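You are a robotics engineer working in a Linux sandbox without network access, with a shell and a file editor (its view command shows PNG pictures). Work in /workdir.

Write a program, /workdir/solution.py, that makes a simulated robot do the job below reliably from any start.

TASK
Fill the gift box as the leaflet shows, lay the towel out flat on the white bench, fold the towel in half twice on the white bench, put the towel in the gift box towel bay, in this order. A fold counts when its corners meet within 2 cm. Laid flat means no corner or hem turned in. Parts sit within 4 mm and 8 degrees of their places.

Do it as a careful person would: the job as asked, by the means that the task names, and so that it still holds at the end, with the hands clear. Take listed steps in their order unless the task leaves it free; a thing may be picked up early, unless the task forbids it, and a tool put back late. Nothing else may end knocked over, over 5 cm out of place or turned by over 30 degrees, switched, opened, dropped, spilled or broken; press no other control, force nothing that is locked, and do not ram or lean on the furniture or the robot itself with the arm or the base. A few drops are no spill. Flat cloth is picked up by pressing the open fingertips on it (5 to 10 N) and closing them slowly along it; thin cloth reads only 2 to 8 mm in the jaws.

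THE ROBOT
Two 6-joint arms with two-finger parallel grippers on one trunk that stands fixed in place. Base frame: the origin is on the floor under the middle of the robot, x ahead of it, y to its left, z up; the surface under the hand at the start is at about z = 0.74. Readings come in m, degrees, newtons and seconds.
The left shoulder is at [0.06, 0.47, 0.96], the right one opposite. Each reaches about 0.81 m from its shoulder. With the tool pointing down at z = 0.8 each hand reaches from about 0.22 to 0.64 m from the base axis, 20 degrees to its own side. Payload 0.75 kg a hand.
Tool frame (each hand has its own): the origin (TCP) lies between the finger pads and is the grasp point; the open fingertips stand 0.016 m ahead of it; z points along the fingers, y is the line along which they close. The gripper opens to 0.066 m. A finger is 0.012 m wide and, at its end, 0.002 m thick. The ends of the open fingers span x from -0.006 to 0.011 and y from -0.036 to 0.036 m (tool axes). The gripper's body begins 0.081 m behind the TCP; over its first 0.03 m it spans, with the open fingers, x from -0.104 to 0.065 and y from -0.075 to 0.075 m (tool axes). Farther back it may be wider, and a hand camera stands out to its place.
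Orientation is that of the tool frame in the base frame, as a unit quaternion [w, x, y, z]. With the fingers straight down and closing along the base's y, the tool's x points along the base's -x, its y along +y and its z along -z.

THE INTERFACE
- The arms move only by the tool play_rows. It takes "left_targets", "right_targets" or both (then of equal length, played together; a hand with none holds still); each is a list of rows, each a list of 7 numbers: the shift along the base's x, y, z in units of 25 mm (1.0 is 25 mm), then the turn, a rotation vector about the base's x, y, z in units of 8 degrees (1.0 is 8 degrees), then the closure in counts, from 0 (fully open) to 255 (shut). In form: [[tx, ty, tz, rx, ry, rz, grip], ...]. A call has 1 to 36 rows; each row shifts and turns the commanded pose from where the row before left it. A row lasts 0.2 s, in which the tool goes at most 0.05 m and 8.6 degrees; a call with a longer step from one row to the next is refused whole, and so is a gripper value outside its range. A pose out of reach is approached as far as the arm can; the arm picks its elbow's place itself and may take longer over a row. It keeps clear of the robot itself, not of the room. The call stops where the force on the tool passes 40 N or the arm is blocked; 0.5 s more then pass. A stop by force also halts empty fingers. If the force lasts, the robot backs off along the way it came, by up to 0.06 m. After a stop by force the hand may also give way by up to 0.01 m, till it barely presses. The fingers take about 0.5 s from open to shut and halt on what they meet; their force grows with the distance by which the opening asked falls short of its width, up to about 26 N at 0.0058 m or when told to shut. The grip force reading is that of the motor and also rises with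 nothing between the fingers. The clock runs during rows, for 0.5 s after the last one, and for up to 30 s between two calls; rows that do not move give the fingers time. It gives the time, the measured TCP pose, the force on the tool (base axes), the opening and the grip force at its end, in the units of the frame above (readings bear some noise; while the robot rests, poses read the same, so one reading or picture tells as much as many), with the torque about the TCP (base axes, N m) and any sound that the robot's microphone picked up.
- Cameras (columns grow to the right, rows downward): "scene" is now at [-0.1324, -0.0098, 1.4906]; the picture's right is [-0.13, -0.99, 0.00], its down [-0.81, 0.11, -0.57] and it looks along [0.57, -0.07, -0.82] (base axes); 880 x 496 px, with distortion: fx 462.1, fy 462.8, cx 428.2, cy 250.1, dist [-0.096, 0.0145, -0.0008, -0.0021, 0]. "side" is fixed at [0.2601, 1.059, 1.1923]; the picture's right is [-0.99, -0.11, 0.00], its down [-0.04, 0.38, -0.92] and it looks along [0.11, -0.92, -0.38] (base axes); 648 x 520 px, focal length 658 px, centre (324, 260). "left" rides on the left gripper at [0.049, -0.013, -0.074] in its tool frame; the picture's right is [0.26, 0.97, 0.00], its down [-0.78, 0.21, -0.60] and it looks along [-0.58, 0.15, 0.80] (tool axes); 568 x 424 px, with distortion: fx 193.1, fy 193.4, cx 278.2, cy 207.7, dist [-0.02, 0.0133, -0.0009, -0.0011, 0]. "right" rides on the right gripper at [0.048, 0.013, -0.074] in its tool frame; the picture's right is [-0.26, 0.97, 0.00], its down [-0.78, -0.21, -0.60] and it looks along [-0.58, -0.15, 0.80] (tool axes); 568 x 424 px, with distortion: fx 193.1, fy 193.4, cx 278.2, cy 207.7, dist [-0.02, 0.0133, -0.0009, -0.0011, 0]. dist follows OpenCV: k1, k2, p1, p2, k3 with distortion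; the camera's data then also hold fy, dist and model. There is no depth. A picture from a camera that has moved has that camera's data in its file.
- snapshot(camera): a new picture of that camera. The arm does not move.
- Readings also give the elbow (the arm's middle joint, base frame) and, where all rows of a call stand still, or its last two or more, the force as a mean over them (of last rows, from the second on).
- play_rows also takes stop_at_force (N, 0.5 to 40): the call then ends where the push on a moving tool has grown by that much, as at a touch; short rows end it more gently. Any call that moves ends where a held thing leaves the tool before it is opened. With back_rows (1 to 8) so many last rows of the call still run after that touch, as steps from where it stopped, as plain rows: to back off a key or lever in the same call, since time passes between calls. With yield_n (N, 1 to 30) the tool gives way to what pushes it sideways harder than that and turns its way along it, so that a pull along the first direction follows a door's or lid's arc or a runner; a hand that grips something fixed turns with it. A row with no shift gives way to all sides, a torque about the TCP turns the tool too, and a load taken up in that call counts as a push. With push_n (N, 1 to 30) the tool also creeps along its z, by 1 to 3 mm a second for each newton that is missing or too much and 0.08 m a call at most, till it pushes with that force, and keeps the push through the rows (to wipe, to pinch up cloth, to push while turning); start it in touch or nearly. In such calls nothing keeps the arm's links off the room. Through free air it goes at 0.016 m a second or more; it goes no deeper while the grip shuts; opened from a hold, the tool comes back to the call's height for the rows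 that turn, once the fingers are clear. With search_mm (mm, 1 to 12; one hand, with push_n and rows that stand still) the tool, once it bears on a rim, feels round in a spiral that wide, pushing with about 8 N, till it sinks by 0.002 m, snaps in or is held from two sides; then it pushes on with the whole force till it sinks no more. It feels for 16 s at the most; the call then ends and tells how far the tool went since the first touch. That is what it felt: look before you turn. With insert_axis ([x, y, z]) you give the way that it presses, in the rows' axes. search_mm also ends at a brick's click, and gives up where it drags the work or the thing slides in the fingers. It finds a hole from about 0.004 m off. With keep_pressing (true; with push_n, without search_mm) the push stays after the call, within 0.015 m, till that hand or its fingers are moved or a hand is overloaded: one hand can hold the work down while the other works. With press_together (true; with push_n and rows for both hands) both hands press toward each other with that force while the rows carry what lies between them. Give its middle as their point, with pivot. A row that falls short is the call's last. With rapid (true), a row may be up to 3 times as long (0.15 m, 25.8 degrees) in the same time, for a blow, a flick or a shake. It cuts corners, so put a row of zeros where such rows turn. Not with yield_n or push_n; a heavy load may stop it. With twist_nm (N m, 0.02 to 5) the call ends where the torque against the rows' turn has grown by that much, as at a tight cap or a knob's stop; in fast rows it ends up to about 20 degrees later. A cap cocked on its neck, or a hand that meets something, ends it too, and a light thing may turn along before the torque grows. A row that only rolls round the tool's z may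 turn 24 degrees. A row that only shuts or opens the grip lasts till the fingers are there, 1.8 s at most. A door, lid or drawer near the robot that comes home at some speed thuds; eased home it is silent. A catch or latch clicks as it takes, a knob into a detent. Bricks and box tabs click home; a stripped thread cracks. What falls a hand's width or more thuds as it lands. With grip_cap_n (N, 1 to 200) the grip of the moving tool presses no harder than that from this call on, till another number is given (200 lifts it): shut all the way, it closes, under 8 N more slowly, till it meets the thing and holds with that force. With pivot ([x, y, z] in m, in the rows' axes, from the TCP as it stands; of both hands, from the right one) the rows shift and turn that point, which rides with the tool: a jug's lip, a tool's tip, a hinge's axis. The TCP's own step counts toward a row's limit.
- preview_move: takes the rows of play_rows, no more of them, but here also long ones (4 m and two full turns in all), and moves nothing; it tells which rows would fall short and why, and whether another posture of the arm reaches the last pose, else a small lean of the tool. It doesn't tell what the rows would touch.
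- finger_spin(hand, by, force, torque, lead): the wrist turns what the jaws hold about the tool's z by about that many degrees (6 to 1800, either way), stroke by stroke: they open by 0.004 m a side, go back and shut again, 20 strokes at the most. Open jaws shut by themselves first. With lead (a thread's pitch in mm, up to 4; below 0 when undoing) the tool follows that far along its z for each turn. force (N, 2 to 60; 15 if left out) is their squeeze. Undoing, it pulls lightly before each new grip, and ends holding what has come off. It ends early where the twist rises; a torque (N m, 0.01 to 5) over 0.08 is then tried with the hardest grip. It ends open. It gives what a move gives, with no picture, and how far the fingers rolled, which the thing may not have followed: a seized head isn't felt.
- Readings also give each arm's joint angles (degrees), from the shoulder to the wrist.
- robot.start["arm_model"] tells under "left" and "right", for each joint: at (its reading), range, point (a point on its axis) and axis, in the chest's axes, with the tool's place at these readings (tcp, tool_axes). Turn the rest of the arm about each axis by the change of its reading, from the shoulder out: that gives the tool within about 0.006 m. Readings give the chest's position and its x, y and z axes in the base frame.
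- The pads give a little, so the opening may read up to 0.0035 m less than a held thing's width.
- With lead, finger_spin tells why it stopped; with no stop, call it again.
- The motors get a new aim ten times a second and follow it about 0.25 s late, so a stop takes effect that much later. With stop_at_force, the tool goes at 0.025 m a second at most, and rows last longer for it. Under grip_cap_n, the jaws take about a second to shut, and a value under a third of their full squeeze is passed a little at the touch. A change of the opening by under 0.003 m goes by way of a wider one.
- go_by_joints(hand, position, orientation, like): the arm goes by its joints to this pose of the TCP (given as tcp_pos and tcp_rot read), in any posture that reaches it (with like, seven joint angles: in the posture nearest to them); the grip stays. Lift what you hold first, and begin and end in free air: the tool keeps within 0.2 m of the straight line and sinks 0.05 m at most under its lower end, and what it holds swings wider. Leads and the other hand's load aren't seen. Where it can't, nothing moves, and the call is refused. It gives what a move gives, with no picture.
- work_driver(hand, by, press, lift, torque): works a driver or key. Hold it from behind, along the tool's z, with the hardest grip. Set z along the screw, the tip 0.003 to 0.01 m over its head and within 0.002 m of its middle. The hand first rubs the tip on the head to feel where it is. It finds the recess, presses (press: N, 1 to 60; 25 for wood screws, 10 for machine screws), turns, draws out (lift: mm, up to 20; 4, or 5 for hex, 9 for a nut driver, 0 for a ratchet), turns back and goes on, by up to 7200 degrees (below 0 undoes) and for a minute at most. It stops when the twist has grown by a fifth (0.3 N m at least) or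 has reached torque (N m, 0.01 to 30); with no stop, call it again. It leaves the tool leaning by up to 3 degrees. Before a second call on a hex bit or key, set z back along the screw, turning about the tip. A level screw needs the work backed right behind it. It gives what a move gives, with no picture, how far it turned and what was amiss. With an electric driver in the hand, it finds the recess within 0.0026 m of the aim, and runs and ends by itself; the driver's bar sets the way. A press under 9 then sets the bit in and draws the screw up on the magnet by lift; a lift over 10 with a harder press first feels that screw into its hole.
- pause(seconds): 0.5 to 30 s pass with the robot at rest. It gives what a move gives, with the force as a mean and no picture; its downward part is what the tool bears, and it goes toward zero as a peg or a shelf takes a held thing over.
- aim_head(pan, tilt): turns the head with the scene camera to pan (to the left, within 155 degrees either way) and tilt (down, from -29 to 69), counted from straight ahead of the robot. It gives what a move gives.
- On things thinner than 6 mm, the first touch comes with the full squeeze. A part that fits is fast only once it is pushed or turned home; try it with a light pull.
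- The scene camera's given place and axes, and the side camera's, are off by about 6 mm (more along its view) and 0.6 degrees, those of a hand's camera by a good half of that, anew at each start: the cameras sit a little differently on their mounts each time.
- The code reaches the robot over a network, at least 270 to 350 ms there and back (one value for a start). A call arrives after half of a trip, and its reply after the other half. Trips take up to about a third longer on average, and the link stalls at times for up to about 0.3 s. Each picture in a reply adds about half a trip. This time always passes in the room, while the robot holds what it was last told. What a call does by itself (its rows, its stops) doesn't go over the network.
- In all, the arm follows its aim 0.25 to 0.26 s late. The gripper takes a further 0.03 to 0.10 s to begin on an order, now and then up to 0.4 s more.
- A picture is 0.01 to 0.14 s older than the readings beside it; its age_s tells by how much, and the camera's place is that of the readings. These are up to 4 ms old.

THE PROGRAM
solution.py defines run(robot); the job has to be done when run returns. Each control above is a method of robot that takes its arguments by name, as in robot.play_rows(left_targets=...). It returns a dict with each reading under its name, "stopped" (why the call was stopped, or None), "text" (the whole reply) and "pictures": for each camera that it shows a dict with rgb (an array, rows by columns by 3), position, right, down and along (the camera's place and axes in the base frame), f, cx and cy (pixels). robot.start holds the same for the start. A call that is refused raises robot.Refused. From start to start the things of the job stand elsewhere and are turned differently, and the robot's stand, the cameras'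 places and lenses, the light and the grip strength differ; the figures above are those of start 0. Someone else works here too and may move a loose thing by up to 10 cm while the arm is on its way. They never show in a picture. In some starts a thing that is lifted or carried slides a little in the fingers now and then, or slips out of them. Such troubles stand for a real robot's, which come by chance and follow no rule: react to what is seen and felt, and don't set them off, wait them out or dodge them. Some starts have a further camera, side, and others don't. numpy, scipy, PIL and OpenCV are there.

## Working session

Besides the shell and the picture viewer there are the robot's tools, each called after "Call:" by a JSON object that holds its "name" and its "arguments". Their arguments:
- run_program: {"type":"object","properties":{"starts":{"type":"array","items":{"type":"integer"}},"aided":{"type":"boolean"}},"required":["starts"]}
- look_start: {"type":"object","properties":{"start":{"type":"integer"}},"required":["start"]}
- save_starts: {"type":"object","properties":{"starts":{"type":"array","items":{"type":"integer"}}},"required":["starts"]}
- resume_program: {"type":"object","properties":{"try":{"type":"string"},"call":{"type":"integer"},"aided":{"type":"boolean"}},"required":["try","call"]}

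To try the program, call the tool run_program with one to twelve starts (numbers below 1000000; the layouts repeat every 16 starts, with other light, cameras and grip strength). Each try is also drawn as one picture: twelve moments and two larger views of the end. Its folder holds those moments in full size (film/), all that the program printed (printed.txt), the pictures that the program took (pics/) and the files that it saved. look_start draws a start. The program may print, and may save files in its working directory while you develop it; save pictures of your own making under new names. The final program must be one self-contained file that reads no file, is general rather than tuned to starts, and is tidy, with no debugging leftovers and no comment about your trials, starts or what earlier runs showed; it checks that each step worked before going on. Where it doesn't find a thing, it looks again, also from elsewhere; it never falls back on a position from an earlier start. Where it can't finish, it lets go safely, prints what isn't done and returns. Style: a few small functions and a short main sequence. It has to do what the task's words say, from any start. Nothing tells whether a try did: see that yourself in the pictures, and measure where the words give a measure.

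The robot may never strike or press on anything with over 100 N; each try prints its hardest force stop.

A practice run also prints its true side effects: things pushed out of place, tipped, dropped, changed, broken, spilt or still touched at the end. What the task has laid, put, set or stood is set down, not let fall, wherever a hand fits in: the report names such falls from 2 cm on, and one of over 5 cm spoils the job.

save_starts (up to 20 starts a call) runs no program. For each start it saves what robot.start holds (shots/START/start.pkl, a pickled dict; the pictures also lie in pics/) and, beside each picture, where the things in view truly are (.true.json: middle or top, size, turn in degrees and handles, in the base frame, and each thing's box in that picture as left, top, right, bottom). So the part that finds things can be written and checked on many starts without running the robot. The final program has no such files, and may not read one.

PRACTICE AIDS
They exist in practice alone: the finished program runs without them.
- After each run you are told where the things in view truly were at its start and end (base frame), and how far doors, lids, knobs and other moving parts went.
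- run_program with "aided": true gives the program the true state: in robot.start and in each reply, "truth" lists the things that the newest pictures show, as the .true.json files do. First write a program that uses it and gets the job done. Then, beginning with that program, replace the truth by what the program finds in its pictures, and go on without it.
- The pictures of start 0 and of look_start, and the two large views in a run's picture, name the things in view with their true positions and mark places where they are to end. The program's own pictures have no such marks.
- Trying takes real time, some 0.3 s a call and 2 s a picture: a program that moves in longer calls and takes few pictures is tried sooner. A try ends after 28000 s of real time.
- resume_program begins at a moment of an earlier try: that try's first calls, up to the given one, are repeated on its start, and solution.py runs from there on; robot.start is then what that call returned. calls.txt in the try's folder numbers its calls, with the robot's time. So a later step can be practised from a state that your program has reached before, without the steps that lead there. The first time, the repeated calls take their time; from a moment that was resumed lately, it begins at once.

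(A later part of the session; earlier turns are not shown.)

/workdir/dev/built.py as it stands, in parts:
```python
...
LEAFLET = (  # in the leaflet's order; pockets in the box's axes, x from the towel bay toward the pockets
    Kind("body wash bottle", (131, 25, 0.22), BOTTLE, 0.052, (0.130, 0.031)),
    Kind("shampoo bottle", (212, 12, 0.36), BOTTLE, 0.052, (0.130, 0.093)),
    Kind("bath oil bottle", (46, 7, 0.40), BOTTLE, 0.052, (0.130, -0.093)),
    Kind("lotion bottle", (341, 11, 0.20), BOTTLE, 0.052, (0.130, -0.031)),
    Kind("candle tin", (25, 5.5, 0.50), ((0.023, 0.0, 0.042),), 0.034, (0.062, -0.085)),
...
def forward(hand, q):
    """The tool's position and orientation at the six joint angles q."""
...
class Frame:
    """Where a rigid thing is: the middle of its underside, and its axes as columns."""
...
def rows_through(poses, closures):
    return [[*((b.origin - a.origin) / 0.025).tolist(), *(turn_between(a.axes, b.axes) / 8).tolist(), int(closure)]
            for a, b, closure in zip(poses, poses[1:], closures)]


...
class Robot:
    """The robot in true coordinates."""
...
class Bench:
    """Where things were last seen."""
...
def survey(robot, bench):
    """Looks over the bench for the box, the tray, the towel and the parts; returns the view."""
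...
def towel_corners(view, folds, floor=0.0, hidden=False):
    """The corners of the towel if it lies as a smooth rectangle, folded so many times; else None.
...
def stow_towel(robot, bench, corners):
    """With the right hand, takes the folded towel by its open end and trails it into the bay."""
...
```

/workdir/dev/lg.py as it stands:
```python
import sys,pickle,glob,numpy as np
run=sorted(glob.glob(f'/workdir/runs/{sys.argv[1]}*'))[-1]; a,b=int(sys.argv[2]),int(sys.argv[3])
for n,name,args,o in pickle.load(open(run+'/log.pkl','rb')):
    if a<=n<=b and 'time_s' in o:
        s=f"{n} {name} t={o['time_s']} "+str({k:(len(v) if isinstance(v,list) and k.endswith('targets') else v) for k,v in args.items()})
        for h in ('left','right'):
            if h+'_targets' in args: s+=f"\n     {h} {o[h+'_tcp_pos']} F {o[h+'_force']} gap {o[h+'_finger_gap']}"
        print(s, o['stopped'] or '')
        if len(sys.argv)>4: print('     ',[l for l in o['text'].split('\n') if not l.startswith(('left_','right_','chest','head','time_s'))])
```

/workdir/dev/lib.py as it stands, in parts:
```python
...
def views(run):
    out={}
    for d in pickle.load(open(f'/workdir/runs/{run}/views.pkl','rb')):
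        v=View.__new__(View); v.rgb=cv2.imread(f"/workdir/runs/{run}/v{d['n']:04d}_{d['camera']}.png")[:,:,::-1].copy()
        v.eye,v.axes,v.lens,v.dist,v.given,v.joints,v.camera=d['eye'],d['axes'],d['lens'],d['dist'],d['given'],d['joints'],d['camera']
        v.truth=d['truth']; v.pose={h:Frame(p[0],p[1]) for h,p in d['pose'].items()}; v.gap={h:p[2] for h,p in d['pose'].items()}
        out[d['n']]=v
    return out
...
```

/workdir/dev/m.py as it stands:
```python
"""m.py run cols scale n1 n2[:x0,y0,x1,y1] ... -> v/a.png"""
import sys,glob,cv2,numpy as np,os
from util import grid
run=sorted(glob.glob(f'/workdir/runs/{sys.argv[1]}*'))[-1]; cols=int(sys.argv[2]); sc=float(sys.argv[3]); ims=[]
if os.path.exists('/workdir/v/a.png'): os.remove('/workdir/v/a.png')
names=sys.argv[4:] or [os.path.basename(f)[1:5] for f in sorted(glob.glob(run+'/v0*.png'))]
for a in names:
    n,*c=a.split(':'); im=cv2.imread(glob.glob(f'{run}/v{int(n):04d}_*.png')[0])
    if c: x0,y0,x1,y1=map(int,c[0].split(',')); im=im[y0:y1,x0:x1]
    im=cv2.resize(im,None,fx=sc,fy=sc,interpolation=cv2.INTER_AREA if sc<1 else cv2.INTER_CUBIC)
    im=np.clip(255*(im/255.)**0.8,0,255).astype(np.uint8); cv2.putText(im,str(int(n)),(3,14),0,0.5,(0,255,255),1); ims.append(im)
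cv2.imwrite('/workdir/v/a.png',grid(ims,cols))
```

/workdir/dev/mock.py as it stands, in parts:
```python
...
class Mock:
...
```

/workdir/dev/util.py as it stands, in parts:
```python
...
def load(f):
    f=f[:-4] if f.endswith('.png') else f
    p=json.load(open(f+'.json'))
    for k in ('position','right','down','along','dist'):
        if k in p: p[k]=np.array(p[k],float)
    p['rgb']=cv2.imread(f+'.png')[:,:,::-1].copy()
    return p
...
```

```bash
cd /workdir; for s in 19 13; do echo "=== $s"; grep -v "step\|^   \[[0-9]* \(right\|left\|scene\)\]\|came" runs/042_start$s/printed.txt | cut -c1-170 | head -70; done
```

```text
=== 19
== checkpoint cal call 21 t=45.2 real=73
body wash bottle (40, 42.09782774278524, 10.537650992566709)
  located body wash bottle [-1.625  0.287  0.514] 0.68 0.64
  located body wash bottle [3.307 1.703 1.085] 0.51 0.64
  traced 32 ('truth', array([-227.7, -395.8,   -5. ]), 0)
  held [0. 0.] 0.8 0.8  ('truth', array([ 5.1,  1.1, 34. ]), 2)
  box [-1.338  1.756 -1.439] [-0.011  0.33   0.272] 0.91 205
  off [ 0.298  1.668 36.127]
  held [ 3.    -0.001] 0.9 0.88  ('truth', array([ 4.9, -0.9, 22. ]), 1)
  box [ 0.293  0.3   -0.177] [-0.011  0.022 -0.005] 0.88 194
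  off [-0.265  0.124 23.549]
  held [4.5 0. ] 0.91 0.91  ('truth', array([ 3.9, -0.8, 30. ]), 3)
  box [-0.132 -0.151  0.159] [-0.013  0.022 -0.008] 0.91 206
  off [-1.522  0.099 31.385]
  held [3. 0.] 0.9 0.9  ('truth', array([ 5.9, -1. , 21. ]), 4)
  box [ 0.077 -0.088  0.003] [ 0.01  -0.002 -0.012] 0.85 186
  off [ 0.438 -0.316 22.09 ]
  held [4.5 0. ] 0.91 0.79 SLID ('truth', array([ 3.7, -2.8, 31. ]), 6)
  box [ 0.011 -0.134 -0.115] [-0.027 -0.032 -0.011] 0.9 203
  off [ 3.568 -1.625 32.408]
  held [1.5 0. ] 0.82 0.82  ('truth', array([ 2.8, -1.7, 20. ]), 2)
  box [-0.251  0.328 -0.048] [0.065 0.026 0.053] 0.87 195
  off [-0.298 -0.599 22.058]
  held [ 3.    -0.001] 0.73 0.71  ('truth', array([ 0.7, -2.5, 31. ]), 5)
  box [ 0.072 -0.028  0.174] [-0.039 -0.094 -0.068] 0.87 199
  off [-7.143 -2.369 32.696]
  held [-3.  0.] 0.77 0.77  ('truth', array([ 7.8, -2.2, 21. ]), 5)
  box [-0.15  -0.158 -0.232] [0.025 0.075 0.049] 0.82 186
  off [-0.328 -1.864 23.139]
  held [ 4.5   -0.001] 0.72 0.71  ('truth', array([ 7.9, -1.2, 21. ]), 5)
  box [0.028 0.265 0.017] [-0.006 -0.009  0.026] 0.83 187
  off [ 0.133 -0.624 22.774]
  held [7.5 0. ] 0.74 0.59 SLID ('truth', array([ 4.9, -0.9, 30. ]), 6)
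  box [ 0.178 -0.194  0.315] [-0.018 -0.083 -0.057] 0.88 200
  off [ 4.768  2.145 32.024]
  held [ 1.5   -0.001] 0.7 0.7  ('truth', array([ 4.7, -2.9, 21. ]), 0)
  box [-0.116  0.572 -0.326] [ 0.066 -0.034  0.017] 0.83 202
  off [ 0.432  0.953 23.419]
  held [ 3.    -0.001] 0.68 0.65  ('truth', array([ 4.7, -2.9, 28. ]), 5)
  box [-0.204 -0.12   0.035] [-0.036 -0.044 -0.026] 0.86 206
  off [-0.422 -3.148 30.496]
  held [ 3.    -0.001] 0.71 0.65  ('truth', array([ 4.1,  1.2, 21. ]), 4)
  box [0.039 0.1   0.04 ] [-0.002  0.016  0.007] 0.81 195
  off [-1.35   0.557 23.145]
  held [ 4.5   -0.001] 0.71 0.63  ('truth', array([ 6., -0., 20.]), 4)
  box [ 0.124 -0.117 -0.193] [ 0.012  0.024 -0.011] 0.84 203
  off [ 0.446 -0.162 23.067]
pack part: the body wash bottle does not go into its pocket
 97
  held [ 4.5   -0.001] 0.69 0.53 SLID ('truth', array([-219.8, -387.6,   57. ]), 8)
  located body wash bottle [1.459 0.616 0.053] 0.69 0.71
  located body wash bottle [-0.124  0.503  1.2  ] 0.62 0.82
  traced 46 ('truth', array([-225.4, -412.1,   -5. ]), 0)
  held [0. 0.] 0.88 0.88  ('truth', array([  39.1, -440.9,   13. ]), 1)
body wash bottle (0, 62.21331464760233, 10.54194741350524)
  located body wash bottle [-0.385  2.947 -0.057] 0.53 0.81
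  located body wash bottle [ 6.534 -6.571  2.241] 0.17 0.27
pack part: the body wash bottle is not where it was seen
 128
body wash bottle (0, 58.57043438516149, 10.434907778189691)
  located body wash bottle [ 6.646 13.84  -0.05 ] 0.4 0.39
  located body wash bottle [-3.804 -1.609 -1.385] 0.32 0.34
pack part: the body wash bottle is not in the fingers
 139
body wash bottle (0, 58.713958107240124, 10.38103699341841)
  located body wash bottle [ 7.788 12.253  0.038] 0.4 0.42
  located body wash bottle [-6.237 -3.43   1.809] 0.31 0.43
pack part: the body wash bottle is not in the fingers
 151
body wash bottle (0, 62.688466248232814, 10.392791040684775)
=== 13
== checkpoint cal call 21 t=46.2 real=75
body wash bottle (35, 61.60312428951357, 3.4809509105995047)
  located body wash bottle [ 0.183 -0.028  0.628] 0.73 0.66
  located body wash bottle [0.024 0.284 0.143] 0.72 0.66
  traced 56 ('truth', array([-213.3, -561.8,   -5. ]), 0)
  held [ 1.5   -0.001] 0.92 0.92  ('truth', array([ 1.9,  1.9, 37. ]), 1)
  box [-1.767 -1.187 -1.39 ] [-0.193 -0.184 -0.025] 0.9 155
  off [-0.393  2.128 36.027]
  held [ 1.5   -0.001] 0.92 0.92  ('truth', array([ 4.1,  2.1, 23. ]), 1)
  box [-0.202  1.011  0.154] [ 0.017 -0.029  0.   ] 0.87 141
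  off [ 1.399  3.315 21.818]
  held [ 1.5   -0.001] 0.92 0.92  ('truth', array([ 2.2, -0.4, 23. ]), 0)
  box [0.146 0.083 0.086] [ 0.043  0.014 -0.   ] 0.88 145
  off [ 0.129  0.85  21.453]
  packed body wash bottle 0.54 0.35 ('truth', array([ 0.9, -1. , -1. ]), 0)
== checkpoint p1 call 49 t=99.3 real=139
shampoo bottle (0, 54.015773972704565, -26.40728629357194)
  located shampoo bottle [-0.017  0.111  0.336] 0.61 0.67
  located shampoo bottle [ 0.217 -0.315  0.913] 0.64 0.72
  traced 63 ('truth', array([-132.9, -454.8,   -5. ]), 0)
  held [ 0.    -0.001] 0.82 0.82  ('truth', array([ 2.1, -1. , 31. ]), 1)
  box [ 0.794 -0.038  0.766] [-0.175 -0.04  -0.081] 0.93 64
  off [ 1.084 -0.383 32.762]
  held [ 1.5   -0.002] 0.75 0.74  ('truth', array([ 1.2, -0.7, 21. ]), 1)
  box [ 0.233  0.164 -0.129] [-0.071  0.001 -0.033] 0.92 57
  off [ 0.823  0.652 21.997]
  packed shampoo bottle 0.64 0.5 ('truth', array([ 1.2, -0.7, -1. ]), 0)
== checkpoint p2 call 75 t=140.1 real=190
bath oil bottle (35, 51.679367535303136, 25.906732705553523)
  located bath oil bottle [-1.654 -0.987  0.078] 0.75 0.7
  located bath oil bottle [-0.756 -0.694  1.576] 0.67 0.71
  traced 58 ('truth', array([-280.6, -335.3,   -5. ]), 0)
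  held [ 0.    -0.001] 0.93 0.93  ('truth', array([-0.3, -0.3, 32. ]), 2)
  box [-2.032 -2.799 -0.106] [ 0.315  0.003 -0.365] 0.87 125
  off [-1.392 -0.242 33.365]
  held [ 1.5   -0.002] 0.82 0.8  ('truth', array([ 2.2,  0.9, 19. ]), 0)
  box [-1.094  3.114 -1.026] [0.168 0.353 0.238] 0.83 111
  off [ 0.296  2.161 21.167]
  held [ 3.    -0.002] 0.79 0.71  ('truth', array([ 1.5, -4.1, 19. ]), 1)
  box [-0.011 -0.082  0.078] [ 0.078  0.006 -0.022] 0.86 114
  off [-0.018 -2.229 20.746]
  held [ 1.5   -0.002] 0.87 0.78 SLID ('truth', array([ 0. ,  0.6, 20. ]), 1)
  box [ 0.069 -0.169  0.105] [ 0.129 -0.066  0.08 ] 0.84 115
  off [-0.468  2.488 20.12 ]
  held [ 6.    -0.001] 0.87 0.81  ('truth', array([ 1.3, -1.9, 22. ]), 2)
  box [ 0.255 -0.602 -0.025] [-0.191 -0.039 -0.138] 0.84 112
  off [ 0.144 -0.41  22.265]
  packed bath oil bottle 0.6 0.33 ('truth', array([-0.3, -0.3, -1. ]), 0)
== checkpoint p3 call 113 t=197.6 real=263
lotion bottle (0, 64.88516511385544, -35.3543536051308)
  located lotion bottle [ 15. -15.   0.] 0.02 0.0
pack part: the lotion bottle is not where it was seen
 115
lotion bottle (0, 64.88516511385544, -35.555785760920614)
  located lotion bottle [ 0.26  -0.234  0.408] 0.66 0.76
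  located lotion bottle [-1.373 -0.324  2.942] 0.59 0.81
  traced 65 ('truth', array([ -63.1, -404.5,   -5. ]), 0)
pack part: the lotion bottle is not in the fingers
 128
While freeing the hands: the lotion bottle is not in the fingers
pack part: the lotion bottle is not to be seen
 131
pack part: the lotion bottle is not to be seen
 132
pack part: the lotion bottle is not to be seen
 133
Traceback (most recent call last):
  File "solution.py", line 2036, in run
    try: experiment(robot, bench, extra)
  File "solution.py", line 2060, in experiment
```

```bash
cd /workdir; for s in 21 26 14 15; do echo "=== $s"; grep "checkpoint\|STEP\|^[a-z ]*: \|Trouble\|stopped\|SLID\|^end" runs/042_start$s/printed.txt | cut -c1-130 | grep -v "checkpoint p[1-6]"; done
```

```text
=== 21
== checkpoint cal call 21 t=46.2 real=77
  held [ 4.5   -0.003] 0.76 0.67 SLID ('truth', array([-0.8,  0.9, 23. ]), 1)
  held [ 1.5   -0.002] 0.81 0.71 SLID ('truth', array([-1.9, -0.1, 25. ]), 1)
pack part: the lotion bottle is not where it was seen
   [call 162 stopped: stopped in row 9 (left hand): the held thing left the tool; the commanded pose is now the  ]
pack part: the move was stopped (stopped in row 9 (left hand): the held thing left the tool; the commanded pose is now the measure
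  held [ 3.    -0.006] 0.73 0.45 SLID ('truth', array([-0.6, -0.7, 27. ]), 3)
== checkpoint p7 call 318 t=509.8 real=735
== checkpoint done0_320 call 320 t=514.7 real=740
STEP spread_towel
== checkpoint room call 342 t=584.8 real=881
== checkpoint diag call 390 t=691.0 real=1114
== checkpoint crown call 393 t=701.7 real=1143
== checkpoint done1_408 call 408 t=738.5 real=1225
STEP fold_lengthwise
== checkpoint done2_435 call 435 t=798.6 real=1402
STEP fold_across
== checkpoint done3_450 call 450 t=839.6 real=1545
STEP stow_towel
stow towel: row 25 steps farther than a row can; nothing moved
== checkpoint done3_451 call 451 t=839.6 real=1549
STEP stow_towel
stow towel: row 25 steps farther than a row can; nothing moved
== checkpoint done0_452 call 452 t=839.6 real=1554
STEP spread_towel
== checkpoint room call 453 t=839.6 real=1557
== checkpoint diag call 557 t=1054.2 real=2272
== checkpoint crown call 560 t=1065.3 real=2295
== checkpoint done1_575 call 575 t=1101.9 real=2362
STEP fold_lengthwise
== checkpoint done2_595 call 595 t=1143.8 real=2428
STEP fold_across
    try: experiment(robot, bench, extra)
    raise Trouble("gave up on the towel")
<run_path>.Trouble: gave up on the towel
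end t=1188.4 real=2511
=== 26
== checkpoint cal call 21 t=45.9 real=74
== checkpoint p7 call 227 t=369.1 real=523
== checkpoint done0_229 call 229 t=372.3 real=529
STEP spread_towel
== checkpoint room call 251 t=432.6 real=669
spread towel: the towel's lowest corner hangs out of the left arm's reach
== checkpoint done0_286 call 286 t=521.8 real=903
STEP spread_towel
== checkpoint room call 287 t=521.8 real=906
== checkpoint diag call 330 t=637.1 real=1147
== checkpoint crown call 333 t=648.2 real=1177
== checkpoint done1_348 call 348 t=685.1 real=1266
STEP fold_lengthwise
== checkpoint done2_376 call 376 t=747.0 real=1469
STEP fold_across
== checkpoint done3_391 call 391 t=783.3 real=1606
STEP stow_towel
stow towel: row 24 steps farther than a row can; nothing moved
== checkpoint done3_392 call 392 t=783.3 real=1611
STEP stow_towel
stow towel: row 24 steps farther than a row can; nothing moved
== checkpoint done0_393 call 393 t=783.3 real=1615
STEP spread_towel
== checkpoint room call 394 t=783.3 real=1618
== checkpoint diag call 444 t=894.1 real=2076
== checkpoint crown call 447 t=905.5 real=2112
== checkpoint done1_462 call 462 t=947.1 real=2200
STEP fold_lengthwise
    try: experiment(robot, bench, extra)
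    raise Trouble("gave up on the towel")
<run_path>.Trouble: gave up on the towel
end t=990.4 real=2276
=== 14
== checkpoint cal call 21 t=47.3 real=75
== checkpoint p7 call 312 t=520.8 real=731
== checkpoint done0_314 call 314 t=525.9 real=737
STEP spread_towel
== checkpoint room call 336 t=586.7 real=855
== checkpoint diag call 386 t=695.7 real=1094
== checkpoint crown call 389 t=706.9 real=1127
== checkpoint done1_404 call 404 t=744.2 real=1229
STEP fold_lengthwise
== checkpoint done2_431 call 431 t=800.3 real=1405
STEP fold_across
== checkpoint done3_450 call 450 t=852.4 real=1614
STEP spread_towel
== checkpoint room call 451 t=852.4 real=1618
== checkpoint diag call 501 t=978.9 real=2172
== checkpoint crown call 504 t=990.2 real=2199
== checkpoint done1_519 call 519 t=1029.6 real=2276
STEP fold_lengthwise
== checkpoint done2_560 call 560 t=1108.9 real=2439
STEP fold_across
== checkpoint done3_575 call 575 t=1145.5 real=2494
STEP stow_towel
stow towel: row 24 steps farther than a row can; nothing moved
== checkpoint done3_576 call 576 t=1145.5 real=2497
STEP stow_towel
stow towel: row 24 steps farther than a row can; nothing moved
    try: experiment(robot, bench, extra)
    raise Trouble("gave up on the towel")
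<run_path>.Trouble: gave up on the towel
end t=1145.5 real=2498
=== 15
== checkpoint cal call 21 t=46.9 real=75
  held [ 1.5   -0.005] 0.83 0.61 SLID ('truth', array([-0.5, -4.4, 30. ]), 1)
  held [ 0.    -0.003] 0.85 0.76 SLID ('truth', array([  0.4, -14.5,  20. ]), 4)
  held [ 3.    -0.001] 0.88 0.74 SLID ('truth', array([-4.6,  6. , 41. ]), 2)
  held [6. 0.] 0.83 0.75 SLID ('truth', array([ 1.5,  0.3, 31. ]), 6)
== checkpoint p7 call 514 t=766.7 real=1126
== checkpoint done0_516 call 516 t=770.6 real=1135
STEP spread_towel
== checkpoint room call 539 t=835.8 real=1276
== checkpoint diag call 574 t=911.5 real=1650
== checkpoint crown call 577 t=922.7 real=1706
== checkpoint done1_592 call 592 t=959.0 real=1841
STEP fold_lengthwise
== checkpoint done2_612 call 612 t=1006.8 real=1992
STEP fold_across
== checkpoint done3_627 call 627 t=1047.8 real=2102
STEP stow_towel
stow towel: row 24 steps farther than a row can; nothing moved
== checkpoint done3_628 call 628 t=1047.8 real=2106
STEP stow_towel
stow towel: row 24 steps farther than a row can; nothing moved
== checkpoint done0_629 call 629 t=1047.8 real=2110
STEP spread_towel
== checkpoint room call 630 t=1047.8 real=2112
== checkpoint diag call 762 t=1306.7 real=2671
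== checkpoint crown call 765 t=1318.0 real=2695
== checkpoint done1_780 call 780 t=1353.7 real=2760
STEP fold_lengthwise
fold lengthwise: the towel lies out of the right arm's reach
== checkpoint done1_785 call 785 t=1368.8 real=2773
STEP fold_lengthwise
fold lengthwise: the towel lies out of the right arm's reach
    try: experiment(robot, bench, extra)
    raise Trouble("gave up on the towel")
<run_path>.Trouble: gave up on the towel
end t=1377.0 real=2780
```

```bash
cd /workdir; for s in 21 26 14 15; do echo "=== $s"; awk '/STEP fold_lengthwise/{f=1} /STEP spread/{f=0} f' runs/042_start$s/printed.txt | grep "STEP\|corners\|misses\|^pairs\|scoop" | sed 's/\[array.*//' | cut -c1-200; done
```

```text
=== 21
STEP fold_lengthwise
  scoop [('left', 0.0024), ('right', 0.0036)]
  misses [2, -5] 
  misses [1, 3] 
pairs {'10': [2.0, -3.0, -6.0], '32': [4.0, -4.0, 10.0]}
  corners [[0.428, 0.373], [0.441, -0.063], [0.31, -0.065], [0.299, 0.371]] [1.0, 1.0, 1.0, 1.0] 0 [5. 6. 4. 4.] 0
STEP fold_across
  scoop [('left', 0.0044)]
  misses [4] 
pairs {'10': [1.0, -2.0, -6.0], '20': [-6.0, 7.0, 12.0], '21': [-7.0, 9.0, 18.0], '30': [1.0, -9.0, 6.0], '31': [0.0, -7.0, 12.0], '32': [7.0, -16.0, -6.0]}
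  corners [[0.451, 0.248], [0.444, 0.026], [0.308, 0.031], [0.309, 0.244]] [1.0, 1.0, 1.0, 0.98] 0 [ 6. 11. -2. 18.] 0
STEP stow_towel
  corners [[0.451, 0.248], [0.444, 0.026], [0.308, 0.031], [0.309, 0.244]] [1.0, 1.0, 1.0, 0.98] 0 [ 6. 11. -2. 18.] 0
STEP stow_towel
STEP fold_lengthwise
  scoop [('left', 0.0024), ('right', 0.0024)]
  misses [3, -3] 
pairs {'10': [-1.0, 6.0, -8.0], '32': [2.0, -4.0, 7.0]}
  corners [[0.454, 0.373], [0.426, -0.068], [0.296, -0.048], [0.328, 0.381]] [1.0, 1.0, 1.0, 1.0] 5 [11.  7. -2.  1.] 0
STEP fold_across
  scoop [('left', 0.0044)]
  misses [7] 
  misses [1] 
pairs {'10': [1.0, 7.0, -5.0], '20': [-3.0, 1.0, 18.0], '21': [-4.0, -6.0, 23.0], '30': [-2.0, -13.0, 7.0], '31': [-3.0, -20.0, 12.0], '32': [1.0, -14.0, -11.0]}
=== 26
STEP fold_lengthwise
  scoop [('left', 0.003), ('right', 0.0043)]
  misses [-2, 7] 
  misses [-2, 1] 
pairs {'10': [1.0, -6.0, 12.0], '32': [-1.0, 4.0, -6.0]}
  corners [[0.426, 0.364], [0.438, -0.081], [0.304, -0.073], [0.299, 0.36]] [1.0, 1.0, 1.0, 1.0] 0 [14. 10.  1.  1.] 0
STEP fold_across
  scoop [('left', 0.0046)]
  misses [2] 
pairs {'10': [2.0, -6.0, 6.0], '20': [6.0, -7.0, 12.0], '21': [4.0, -1.0, 6.0], '30': [3.0, 0.0, 25.0], '31': [1.0, 6.0, 19.0], '32': [-3.0, 7.0, 13.0]}
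  corners [[0.46, 0.25], [0.455, 0.036], [0.308, 0.038], [0.315, 0.253]] [1.0, 1.0, 1.0, 0.97] 0 [-3. 22. -1. 20.] 0
STEP stow_towel
  corners [[0.46, 0.25], [0.455, 0.035], [0.308, 0.038], [0.315, 0.253]] [1.0, 0.99, 1.0, 0.98] 0 [-2. 22. -1. 20.] 0
STEP stow_towel
STEP fold_lengthwise
  scoop [('left', 0.0035), ('right', 0.0027)]
  misses [-2, -1] 
pairs {'10': [5.0, 10.0, -10.0], '32': [16.0, -7.0, 6.0]}
=== 14
STEP fold_lengthwise
  scoop [('left', 0.0025), ('right', 0.0027)]
  misses [-5, 8] 
  misses [-2, 3] 
pairs {'10': [1.0, -2.0, 16.0], '32': [5.0, 3.0, -6.0]}
  corners [[0.472, 0.358], [0.462, -0.087], [0.325, -0.076], [0.346, 0.364]] [0.99, 1.0, 1.0, 1.0] 0 [13. 12.  9.  1.] 0
STEP fold_across
  scoop [('left', 0.0042)]
  misses [11] 
  misses [5] 
pairs {'10': [4.0, -4.0, 6.0], '20': [14.0, -14.0, 12.0], '21': [10.0, -10.0, 6.0], '30': [23.0, 1.0, 22.0], '31': [19.0, 5.0, 16.0], '32': [9.0, 15.0, 10.0]}
  corners [[0.497, 0.25], [0.487, 0.025], [0.326, 0.052], [0.347, 0.254]] [1.0, 0.61, 1.0, 0.91] 132 [  9.  38. -13.  24.] 129
STEP fold_lengthwise
  scoop [('left', 0.0027), ('right', 0.0029)]
  misses [-1, -6] 
  misses [-1, -6] 
  misses [0, -6] 
  misses [0, -4] 
pairs {'10': [0.0, 3.0, -6.0], '32': [11.0, -7.0, 9.0]}
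  corners [[0.431, 0.409], [0.465, -0.03], [0.336, -0.035], [0.306, 0.401]] [1.0, 1.0, 1.0, 1.0] 0 [8. 4. 6. 1.] 0
STEP fold_across
  scoop [('left', 0.0042)]
  misses [4] 
pairs {'10': [-1.0, 3.0, -5.0], '20': [-5.0, 5.0, 15.0], '21': [-4.0, 2.0, 20.0], '30': [7.0, -2.0, 10.0], '31': [8.0, -5.0, 15.0], '32': [12.0, -7.0, -5.0]}
  corners [[0.472, 0.241], [0.472, 0.024], [0.334, 0.018], [0.327, 0.235]] [1.0, 1.0, 1.0, 1.0] 0 [ 0. 14.  0. 20.] 0
STEP stow_towel
  corners [[0.472, 0.241], [0.472, 0.024], [0.334, 0.018], [0.327, 0.235]] [1.0, 1.0, 1.0, 1.0] 0 [ 0. 14.  0. 20.] 0
STEP stow_towel
=== 15
STEP fold_lengthwise
  scoop [('left', 0.0025), ('right', 0.0025)]
  misses [1, 4] 
pairs {'10': [1.0, 5.0, -15.0], '32': [3.0, -2.0, 8.0]}
  corners [[0.439, 0.382], [0.461, -0.057], [0.325, -0.056], [0.311, 0.379]] [1.0, 1.0, 1.0, 1.0] 0 [ 8. 11.  3.  3.] 0
STEP fold_across
  scoop [('left', 0.0042)]
  misses [3] 
pairs {'10': [-1.0, 5.0, -6.0], '20': [-3.0, 11.0, 13.0], '21': [-2.0, 6.0, 19.0], '30': [2.0, -4.0, 8.0], '31': [3.0, -9.0, 14.0], '32': [5.0, -15.0, -5.0]}
  corners [[0.465, 0.24], [0.462, 0.021], [0.322, 0.023], [0.323, 0.238]] [1.0, 1.0, 1.0, 0.99] 0 [ 3. 15. -0. 18.] 0
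STEP stow_towel
  corners [[0.465, 0.24], [0.462, 0.021], [0.322, 0.023], [0.323, 0.238]] [1.0, 1.0, 1.0, 0.99] 0 [ 3. 15. -0. 18.] 0
STEP stow_towel
STEP fold_lengthwise
  corners [[0.572, 0.338], [0.491, -0.096], [0.239, -0.046], [0.318, 0.377]] [1.0, 1.0, 1.0, 1.0] 2 [ 9.  7. -1.  7.] 0
STEP fold_lengthwise
```

```bash
cd /workdir; grep -A8 "stow towel: row" runs/042_start21/printed.txt | head -12; cat dev/t25.py | head -40
```

```text
stow towel: row 25 steps farther than a row can; nothing moved
rm, r in rows.items()},
                        **options)
  File "solution.py", line 698, in call
    reply = getattr(self.controls, control)(**arguments)
  File "solution.py", line 2000, in f
    o = getattr(s.r, name)(**a); s.n += 1; s.note(o)
--
stow towel: row 25 steps farther than a row can; nothing moved
rm, r in rows.items()},
from mock import *
V=views('040_start2'); c=Mock(); r=Robot(c); b=Bench(); r.look=lambda cam:V[373]
survey(r,b); b.packed=set(LEAFLET); survey(r,b); site=towel_site(b); print(site)
built.see_corner=lambda robot,arm,g,reach:g; built.lower_hem=lambda *a:0.012; built.fit_corner_=built.fit_corner
C=[towel_corners(V[n],k) for k,n in enumerate((316,350,373))]
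built.fit_corner=lambda v,g,*a:(g,1)
fold_lengthwise(r,b,C[0]); r.park(); c.held=0.0045; fold_across(r,b,C[1]); r.park(); c.held=0.0075; stow_towel(r,b,C[2]); r.park(); print(c.n)
c.held=0.003
for hand in SIDE:
  for z in (0.93,1.0,1.18):
    h=r.arms[hand]; t=r.other(h); r.travel(h,fingertips_at((0.4,0.1),h.azimuth(np.array((0.4,0.1))),20,0.86),0.9); r.grip([h],0)
    r.move({h:[steepest(h,at(HANGING_PLACE,zz)) for zz in (1.1,HANGING_PLACE[2])]},speed=0.14)
    tip=np.array([0.37,0.06,z]); built.rough_tip=lambda *a:tip; built.lowest_tip=lambda *a:tip
    c.held=0; take_lowest_tip(r,t,h.pose.origin,0); c.held=0.003; take_lowest_tip(r,t,h.pose.origin,1)
    if z==1.0: hand_over(r,h,t); free_hands(r,b)
    elif z>1: free_hands(r,b)
    else: lay_diagonal(r,site); lay_diagonal(r,site); lay_by_hem(r,site,{h:INSET,t:TIP_INSET})
    r.park()
```

```bash
cd /workdir/dev; cat > t29.py <<'E'
from mock import *
V=views('042_start21'); c=Mock(); r=Robot(c); b=Bench(); n=[k for k in V if k<=450][-1]; r.look=lambda cam:V[n]
b.packed=set(); survey(r,b); b.packed=set(LEAFLET); survey(r,b)
built.see_corner=lambda robot,arm,g,reach:g
C=towel_corners(V[n],2)
op=r.play
def play(plans,**o):
    for a,(aims,cl) in plans.items():
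        A=np.array(aims); P=[Frame(*forward(a.hand,q)) for q in aims]; R=np.array(rows_through(P,cl))
        if np.linalg.norm(R[:,3:6],axis=1).max()*8>8.6 or np.linalg.norm(R[:,:3],axis=1).max()>2:
            for q,p in zip(A,P): print(q.round(1),p.origin)
    return op(plans,**o)
r.play=play
c.held=0.0075; stow_towel(r,b,C)
E
python3 t29.py 2>&1 | tail -50
```

```text
[ -7.5 -25.8 122.3   5.9  82.8  14.5] [ 0.285 -0.479  1.023]
[  0.1 -24.8 121.5   6.8  81.7  20.7] [ 0.292 -0.446  1.024]
[  7.3 -23.1 120.1   7.6  80.3  26.3] [ 0.3   -0.413  1.025]
[ 13.9 -20.7 118.1   8.2  78.7  31.3] [ 0.307 -0.38   1.026]
[ 19.8 -17.8 115.5   8.8  77.2  35.7] [ 0.314 -0.347  1.027]
[ 25.  -14.5 112.4   9.2  75.7  39.3] [ 0.321 -0.314  1.028]
[ 29.5 -10.8 108.7   9.6  74.5  42.3] [ 0.329 -0.281  1.029]
[ 33.4  -6.8 104.5   9.9  73.5  44.7] [ 0.336 -0.249  1.03 ]
[36.8 -2.6 99.8 10.2 72.9 46.8] [ 0.343 -0.216  1.031]
[39.8  1.8 94.4 10.5 72.7 48.4] [ 0.35  -0.183  1.032]
[42.4  6.5 88.4 10.7 73.2 49.7] [ 0.357 -0.151  1.033]
[44.6 11.4 81.7 10.9 74.  50.9] [ 0.364 -0.119  1.035]
[46.6 16.7 74.  11.1 75.3 51.8] [ 0.371 -0.087  1.036]
[48.4 22.5 65.  11.3 77.4 52.7] [ 0.378 -0.054  1.037]
[50.  29.3 54.1 11.4 80.5 53.7] [ 0.385 -0.022  1.039]
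[51.4 37.9 39.  11.6 85.8 54.9] [0.392 0.01  1.04 ]
[52.2 43.5 31.7 11.7 87.1 55.2] [0.396 0.029 1.027]
[52.2 39.6 42.8 11.9 78.7 53.1] [0.395 0.028 1.007]
[52.3 39.4 49.6 12.2 72.3 51.8] [0.395 0.03  0.974]
[52.4 41.9 54.5 12.7 66.7 50.6] [0.395 0.031 0.922]
[52.5 43.5 58.1 13.2 61.7 49.4] [0.395 0.032 0.889]
[52.6 45.7 60.5 13.8 57.1 48.3] [0.395 0.033 0.856]
[52.7 48.4 62.  14.5 53.  47.1] [0.394 0.034 0.822]
[52.7 50.  62.4 14.8 51.2 46.5] [0.394 0.035 0.806]
[52.7 50.  62.4 14.8 51.2 46.5] [0.394 0.035 0.806]
Traceback (most recent call last):
  File "/workdir/dev/t29.py", line 14, in <module>
    c.held=0.0075; stow_towel(r,b,C)
                   ~~~~~~~~~~^^^^^^^
  File "/workdir/dev/built.py", line 1874, in stow_towel
    corner = take_hems(robot, {arm: swapped(corners[1])}, inset, 4)[arm]
             ~~~~~~~~~^^^^^^^^^^^^^^^^^^^^^^^^^^^^^^^^^^^^^^^^^^^^^
  File "/workdir/dev/built.py", line 1437, in take_hems
    robot.move({arm: [reaching(arm, at(pose.origin, level), pose.axes), pose] for arm, pose in hover.items()},
    ~~~~~~~~~~^^^^^^^^^^^^^^^^^^^^^^^^^^^^^^^^^^^^^^^^^^^^^^^^^^^^^^^^^^^^^^^^^^^^^^^^^^^^^^^^^^^^^^^^^^^^^^^^
  File "/workdir/dev/built.py", line 720, in move
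    stopped = self.play(plans, **options)
  File "/workdir/dev/t29.py", line 12, in play
    return op(plans,**o)
  File "/workdir/dev/built.py", line 734, in play
    stopped = self.call("play_rows", **{arm.hand + "_targets": r[first:first + 36] for arm, r in rows.items()},
  File "/workdir/dev/built.py", line 698, in call
    reply = getattr(self.controls, control)(**arguments)
  File "/workdir/dev/mock.py", line 20, in play_rows
    assert length(np.array(t[:3]))<=2 and length(np.array(t[3:6]))*8<=8.6 and 0<=t[6]<=255,(h,t); s.rows+=1
           ^^^^^^^^^^^^^^^^^^^^^^^^^^^^^^^^^^^^^^^^^^^^^^^^^^^^^^^^^^^^^^^^^^^^^^^^^^^^^^^
AssertionError: ('right', [-0.0029679978442187505, 0.047409404875343175, -2.0742319465170933, -0.17525076560113673, 0.1345187356443625, -0.0014536456116660387, 78])
```

```bash
cd /workdir; awk '/does not go into/{f=1} f' runs/042_start19/printed.txt | cut -c1-150 | head -20; cd dev; python3 lg.py 042_start19 112 126 | cut -c1-220; ls ../runs/042_start19/v01[12]*; ls ../runs/042_start19/pics | wc -l
```

```text
pack part: the body wash bottle does not go into its pocket
 97
   [99 right]
  held [ 4.5   -0.001] 0.69 0.53 SLID ('truth', array([-219.8, -387.6,   57. ]), 8)
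   [106 scene]
   [109 left]
  located body wash bottle [1.459 0.616 0.053] 0.69 0.71
   [112 left]
  located body wash bottle [-0.124  0.503  1.2  ] 0.62 0.82
   [114 left]
  traced 46 ('truth', array([-225.4, -412.1,   -5. ]), 0)
   [116 left]
  held [0. 0.] 0.88 0.88  ('truth', array([  39.1, -440.9,   13. ]), 1)
body wash bottle (0, 62.21331464760233, 10.54194741350524)
   [124 right]
  located body wash bottle [-0.385  2.947 -0.057] 0.53 0.81
   [128 right]
  located body wash bottle [ 6.534 -6.571  2.241] 0.17 0.27
pack part: the body wash bottle is not where it was seen
 128
113 play_rows t=181.6 {'left_targets': 4}
     left [0.5768, 0.0245, 0.7936] F [-3.1, 2.1, 1.7] gap 0.0286 
115 play_rows t=186.6 {'left_targets': 19}
     left [0.3092, 0.0287, 0.8125] F [-0.3, -1.2, 4.3] gap 0.0286 
117 play_rows t=188.4 {'left_targets': 3}
     left [0.3095, 0.0297, 0.7995] F [0.7, 0.4, 4.2] gap 0.0286 
118 play_rows t=189.8 {'left_targets': 3}
     left [0.3106, 0.0281, 0.7951] F [-1.2, -0.5, 5.4] gap 0.0286 
119 play_rows t=191.0 {'left_targets': 2}
     left [0.3106, 0.0271, 0.7948] F [-0.5, 0.7, 4.0] gap 0.0286 
120 play_rows t=192.4 {'left_targets': 2}
     left [0.3109, 0.0275, 0.7946] F [-1.8, 0.7, 2.9] gap 0.0374 
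121 play_rows t=194.1 {'left_targets': 4}
     left [0.3131, 0.0266, 0.8531] F [1.2, 0.8, -6.0] gap 0.0374 
122 play_rows t=199.1 {'left_targets': 21}
     left [0.2407, 0.6251, 1.0217] F [7.4, 3.3, 2.3] gap 0.0374 
123 play_rows t=201.7 {'right_targets': 15}
     right [0.4322, -0.0454, 0.8843] F [-10.7, -11.4, -0.4] gap 0.0465 
125 play_rows t=205.2 {'right_targets': 20}
     right [0.3446, 0.0148, 0.8834] F [-10.1, -17.7, 0.0] gap 0.0525 
126 play_rows t=207.4 {'right_targets': 9}
     right [0.3307, 0.0302, 0.8401] F [-7.4, -12.0, 11.2] gap 0.0525 
../runs/042_start19/v0112_left.png
../runs/042_start19/v0114_left.png
../runs/042_start19/v0116_left.png
../runs/042_start19/v0124_right.png
../runs/042_start19/v0128_right.png
98
```

```bash
cd /workdir/dev; python3 m.py 042_start19 3 0.8 112 114 116 124 128 106; python3 lg.py 042_start19 126 128 | cut -c1-200
```

```text
126 play_rows t=207.4 {'right_targets': 9}
     right [0.3307, 0.0302, 0.8401] F [-7.4, -12.0, 11.2] gap 0.0525 
127 play_rows t=208.9 {'right_targets': 5}
     right [0.3269, 0.0274, 0.8054] F [-0.6, 1.1, 3.5] gap 0.0525 
```

View /workdir/v/a.png

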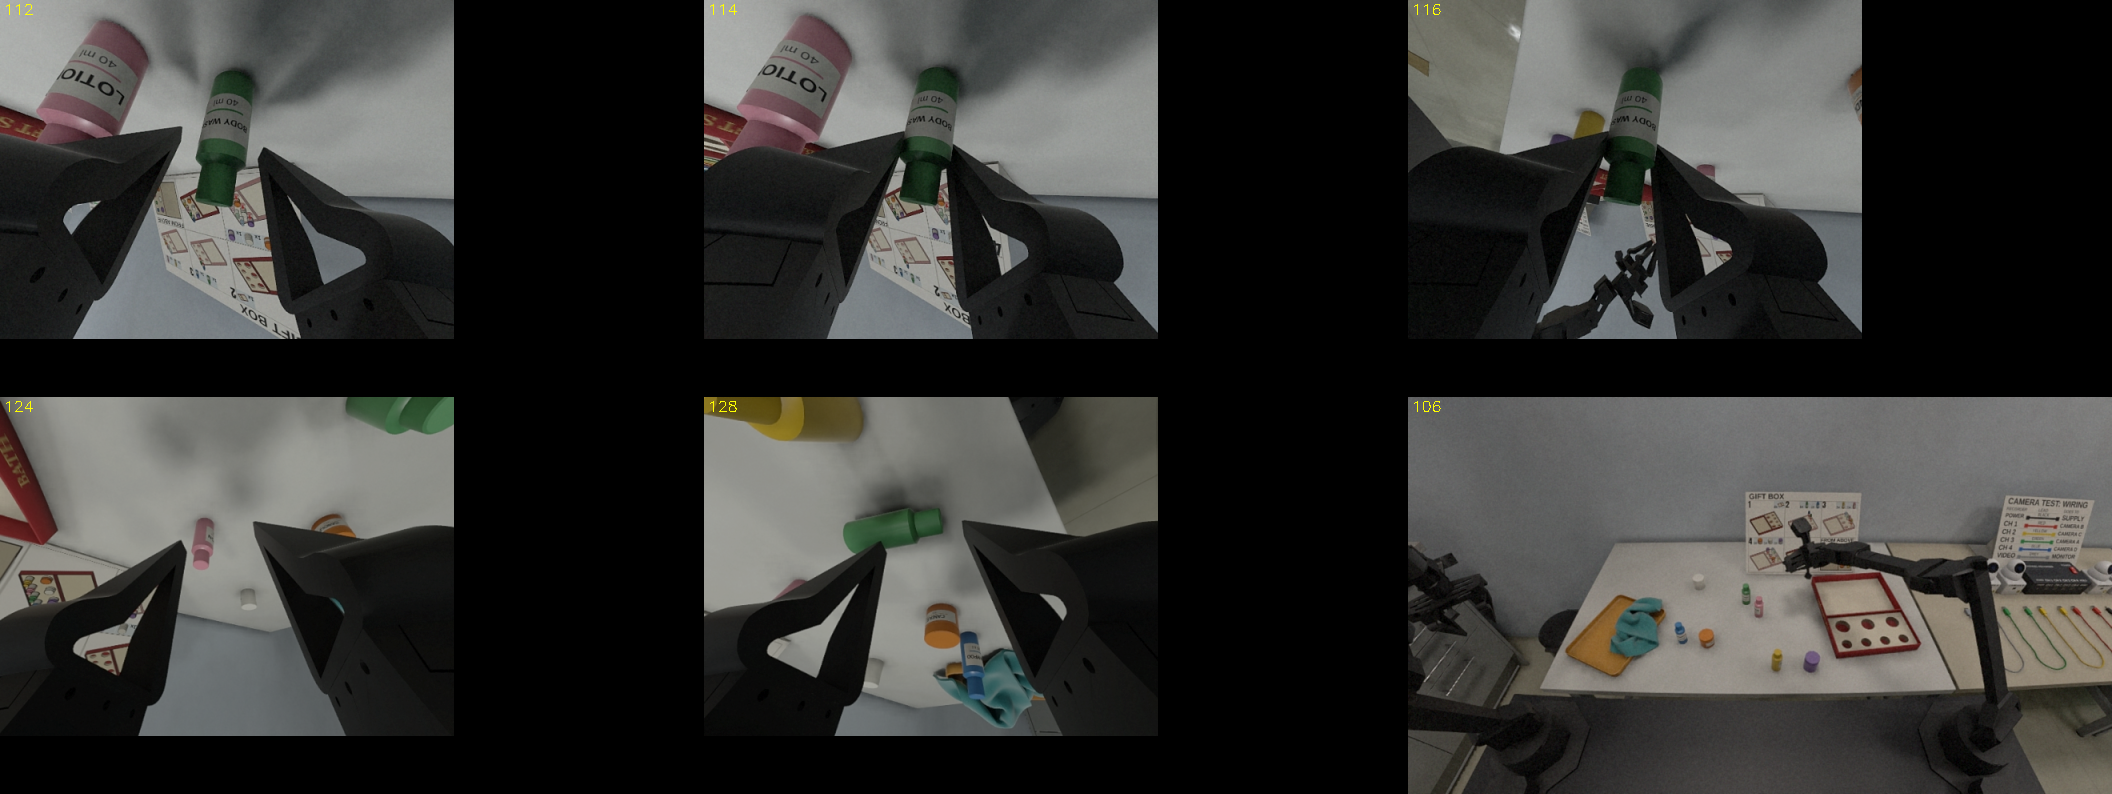

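```bash
cd /workdir/dev; python3 - <<'E'
import pickle,numpy as np
L=pickle.load(open('../runs/042_start19/log.pkl','rb'))
for n,name,a,o in L:
    if 94<=n<=128 and 'right_targets' in a:
        print(n,len(a['right_targets']),o['right_tcp_pos'],o['right_joint angles'],o['right_force'],o['right_finger_gap'], (np.sum(a['right_targets'],0)[:3]*0.025).round(3))
        if n in(104,105,123): print(o['text'][:600])
E
```

```text
94 2 [0.3966, -0.4012, 0.8193] [11.2, 13.6, 0.0, 155.1, -0.9, -40.3, 2.7] [2.8, 0.6, 7.6] 0.0286 [-0.006 -0.002 -0.005]
95 3 [0.3969, -0.4013, 0.8191] [11.4, 13.8, 0.0, 155.1, -0.4, -40.7, 2.7] [0.8, -0.6, 10.2] 0.0286 [-0.001 -0.001 -0.003]
96 3 [0.3972, -0.4018, 0.8189] [11.5, 14.0, 0.0, 155.1, 0.2, -40.8, 2.7] [0.2, 1.6, 11.1] 0.0286 [-0.    -0.003 -0.003]
97 3 [0.3967, -0.4032, 0.8311] [11.4, 9.6, 0.0, 155.1, 0.6, -35.8, 2.4] [5.6, 2.8, -9.6] 0.0286 [0.006 0.001 0.025]
98 25 [0.5781, 0.0064, 0.863] [43.0, 51.5, 0.0, 59.6, 175.8, -19.4, -174.4] [-14.4, -11.9, 1.5] 0.0286 [ 0.182  0.421 -0.01 ]
100 9 [0.5812, 0.014, 0.8208] [43.0, 56.3, 0.0, 63.3, 171.5, -3.2, -169.8] [-3.1, -3.3, 9.3] 0.0286 [ 0.003 -0.002 -0.064]
101 5 [0.5841, 0.0196, 0.8212] [43.1, 57.3, 0.0, 62.0, 173.7, -1.9, -170.5] [-6.2, -5.4, 15.5] 0.0286 [-0.     0.002 -0.015]
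102 6 [0.5839, 0.0214, 0.8219] [43.2, 57.5, 0.0, 61.7, 175.9, -1.8, -174.2] [-2.9, -0.5, 21.2] 0.0286 [-0.005 -0.004 -0.017]
103 2 [0.584, 0.0212, 0.8216] [43.2, 57.5, 0.0, 61.7, 176.5, -1.8, -174.5] [-3.6, -1.2, 20.3] 0.0385 [0. 0. 0.]
104 3 [0.5756, 0.0107, 0.8197] [43.1, 55.2, 0.0, 64.5, 174.7, -5.1, -174.5] [10.9, 14.6, -7.6] 0.0385 [0.004 0.004 0.063]
time_s: 165.1
left_tcp_pos: [0.2483, 0.6191, 1.0223]
left_tcp_rot: [0.001, -0.261, 0.965, 0.002]
left_force: [1.2, -0.1, -0.4]
left_moment: [-0.01, 0.0, 0.02]
left_finger_gap: 0.066
left_grip_force: 0.0
left_joint angles: [-38.3, -22.2, 0.0, 119.5, -0.2, 82.5, -8.0]
left_elbow: [0.0141, 0.434, 1.2602]
right_tcp_pos: [0.5756, 0.0107, 0.8197]
right_tcp_rot: [0.432, -0.322, 0.826, 0.168]
right_force: [10.9, 14.6, -7.6]
right_moment: [0.14, -0.06, -0.03]
right_finger_gap: 0.0385
right_grip_force: 0.0
right_joint angles: [43.1, 55.2, 0.0, 64.5, 174.7, -5.1, -174.5]
right_elbow: [0.2652, -0.278, 1.0
105 26 [0.6204, -0.1197, 0.8915] [32.4, 40.6, 0.0, 73.3, 176.4, -19.2, -174.3] [12.0, 13.1, -5.1] 0.0385 [-0.348 -0.672  0.165]
time_s: 167.1
left_tcp_pos: [0.2483, 0.6191, 1.0223]
left_tcp_rot: [0.001, -0.261, 0.965, 0.002]
left_force: [-0.3, -0.5, 1.0]
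left_moment: [0.01, 0.0, 0.01]
left_finger_gap: 0.066
left_grip_force: 0.1
left_joint angles: [-38.3, -22.2, 0.0, 119.5, -0.2, 82.5, -8.0]
left_elbow: [0.0141, 0.434, 1.2602]
right_tcp_pos: [0.6204, -0.1197, 0.8915]
right_tcp_rot: [0.384, -0.234, 0.887, 0.11]
right_force: [12.0, 13.1, -5.1]
right_moment: [0.57, 0.16, -0.51]
right_finger_gap: 0.0385
right_grip_force: 0.0
right_joint angles: [32.4, 40.6, 0.0, 73.3, 176.4, -19.2, -174.3]
right_elbow: [0.263, -0.3411, 1.14
107 21 [0.6347, -0.1996, 0.9087] [25.8, 35.3, 0.0, 77.3, 175.5, -24.4, -174.3] [13.5, 8.2, -4.6] 0.0385 [-0.384 -0.534  0.108]
123 15 [0.4322, -0.0454, 0.8843] [50.4, 35.9, 0.0, 72.1, 174.3, -56.1, -174.4] [-10.7, -11.4, -0.4] 0.0465 [-0.316  0.239 -0.076]
time_s: 201.7
left_tcp_pos: [0.2401, 0.6248, 1.0215]
left_tcp_rot: [-0.019, -0.25, 0.968, 0.031]
left_force: [2.7, 2.2, 1.7]
left_moment: [-0.04, -0.12, 0.01]
left_finger_gap: 0.0374
left_grip_force: 0.0
left_joint angles: [-37.2, -22.2, 0.0, 119.8, -4.2, 83.2, -7.7]
left_elbow: [0.0142, 0.4353, 1.2599]
right_tcp_pos: [0.4322, -0.0454, 0.8843]
right_tcp_rot: [0.144, -0.397, 0.906, 0.026]
right_force: [-10.7, -11.4, -0.4]
right_moment: [0.16, -0.1, -0.28]
right_finger_gap: 0.0465
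right_grip_force: 0.1
right_joint angles: [50.4, 35.9, 0.0, 72.1, 174.3, -56.1, -174.4]
right_elbow: [0.203, -0.297,
125 20 [0.3446, 0.0148, 0.8834] [61.2, 44.9, 0.0, 54.4, 175.3, -77.4, -174.4] [-10.1, -17.7, 0.0] 0.0525 [-0.112  0.075 -0.088]
126 9 [0.3307, 0.0302, 0.8401] [63.0, 49.6, 0.0, 53.9, 175.7, -73.8, -174.4] [-7.4, -12.0, 11.2] 0.0525 [-0.022  0.017 -0.084]
127 5 [0.3269, 0.0274, 0.8054] [63.3, 53.3, 0.0, 53.6, 175.4, -72.8, -174.4] [-0.6, 1.1, 3.5] 0.0525 [-0.007  0.001 -0.041]
```

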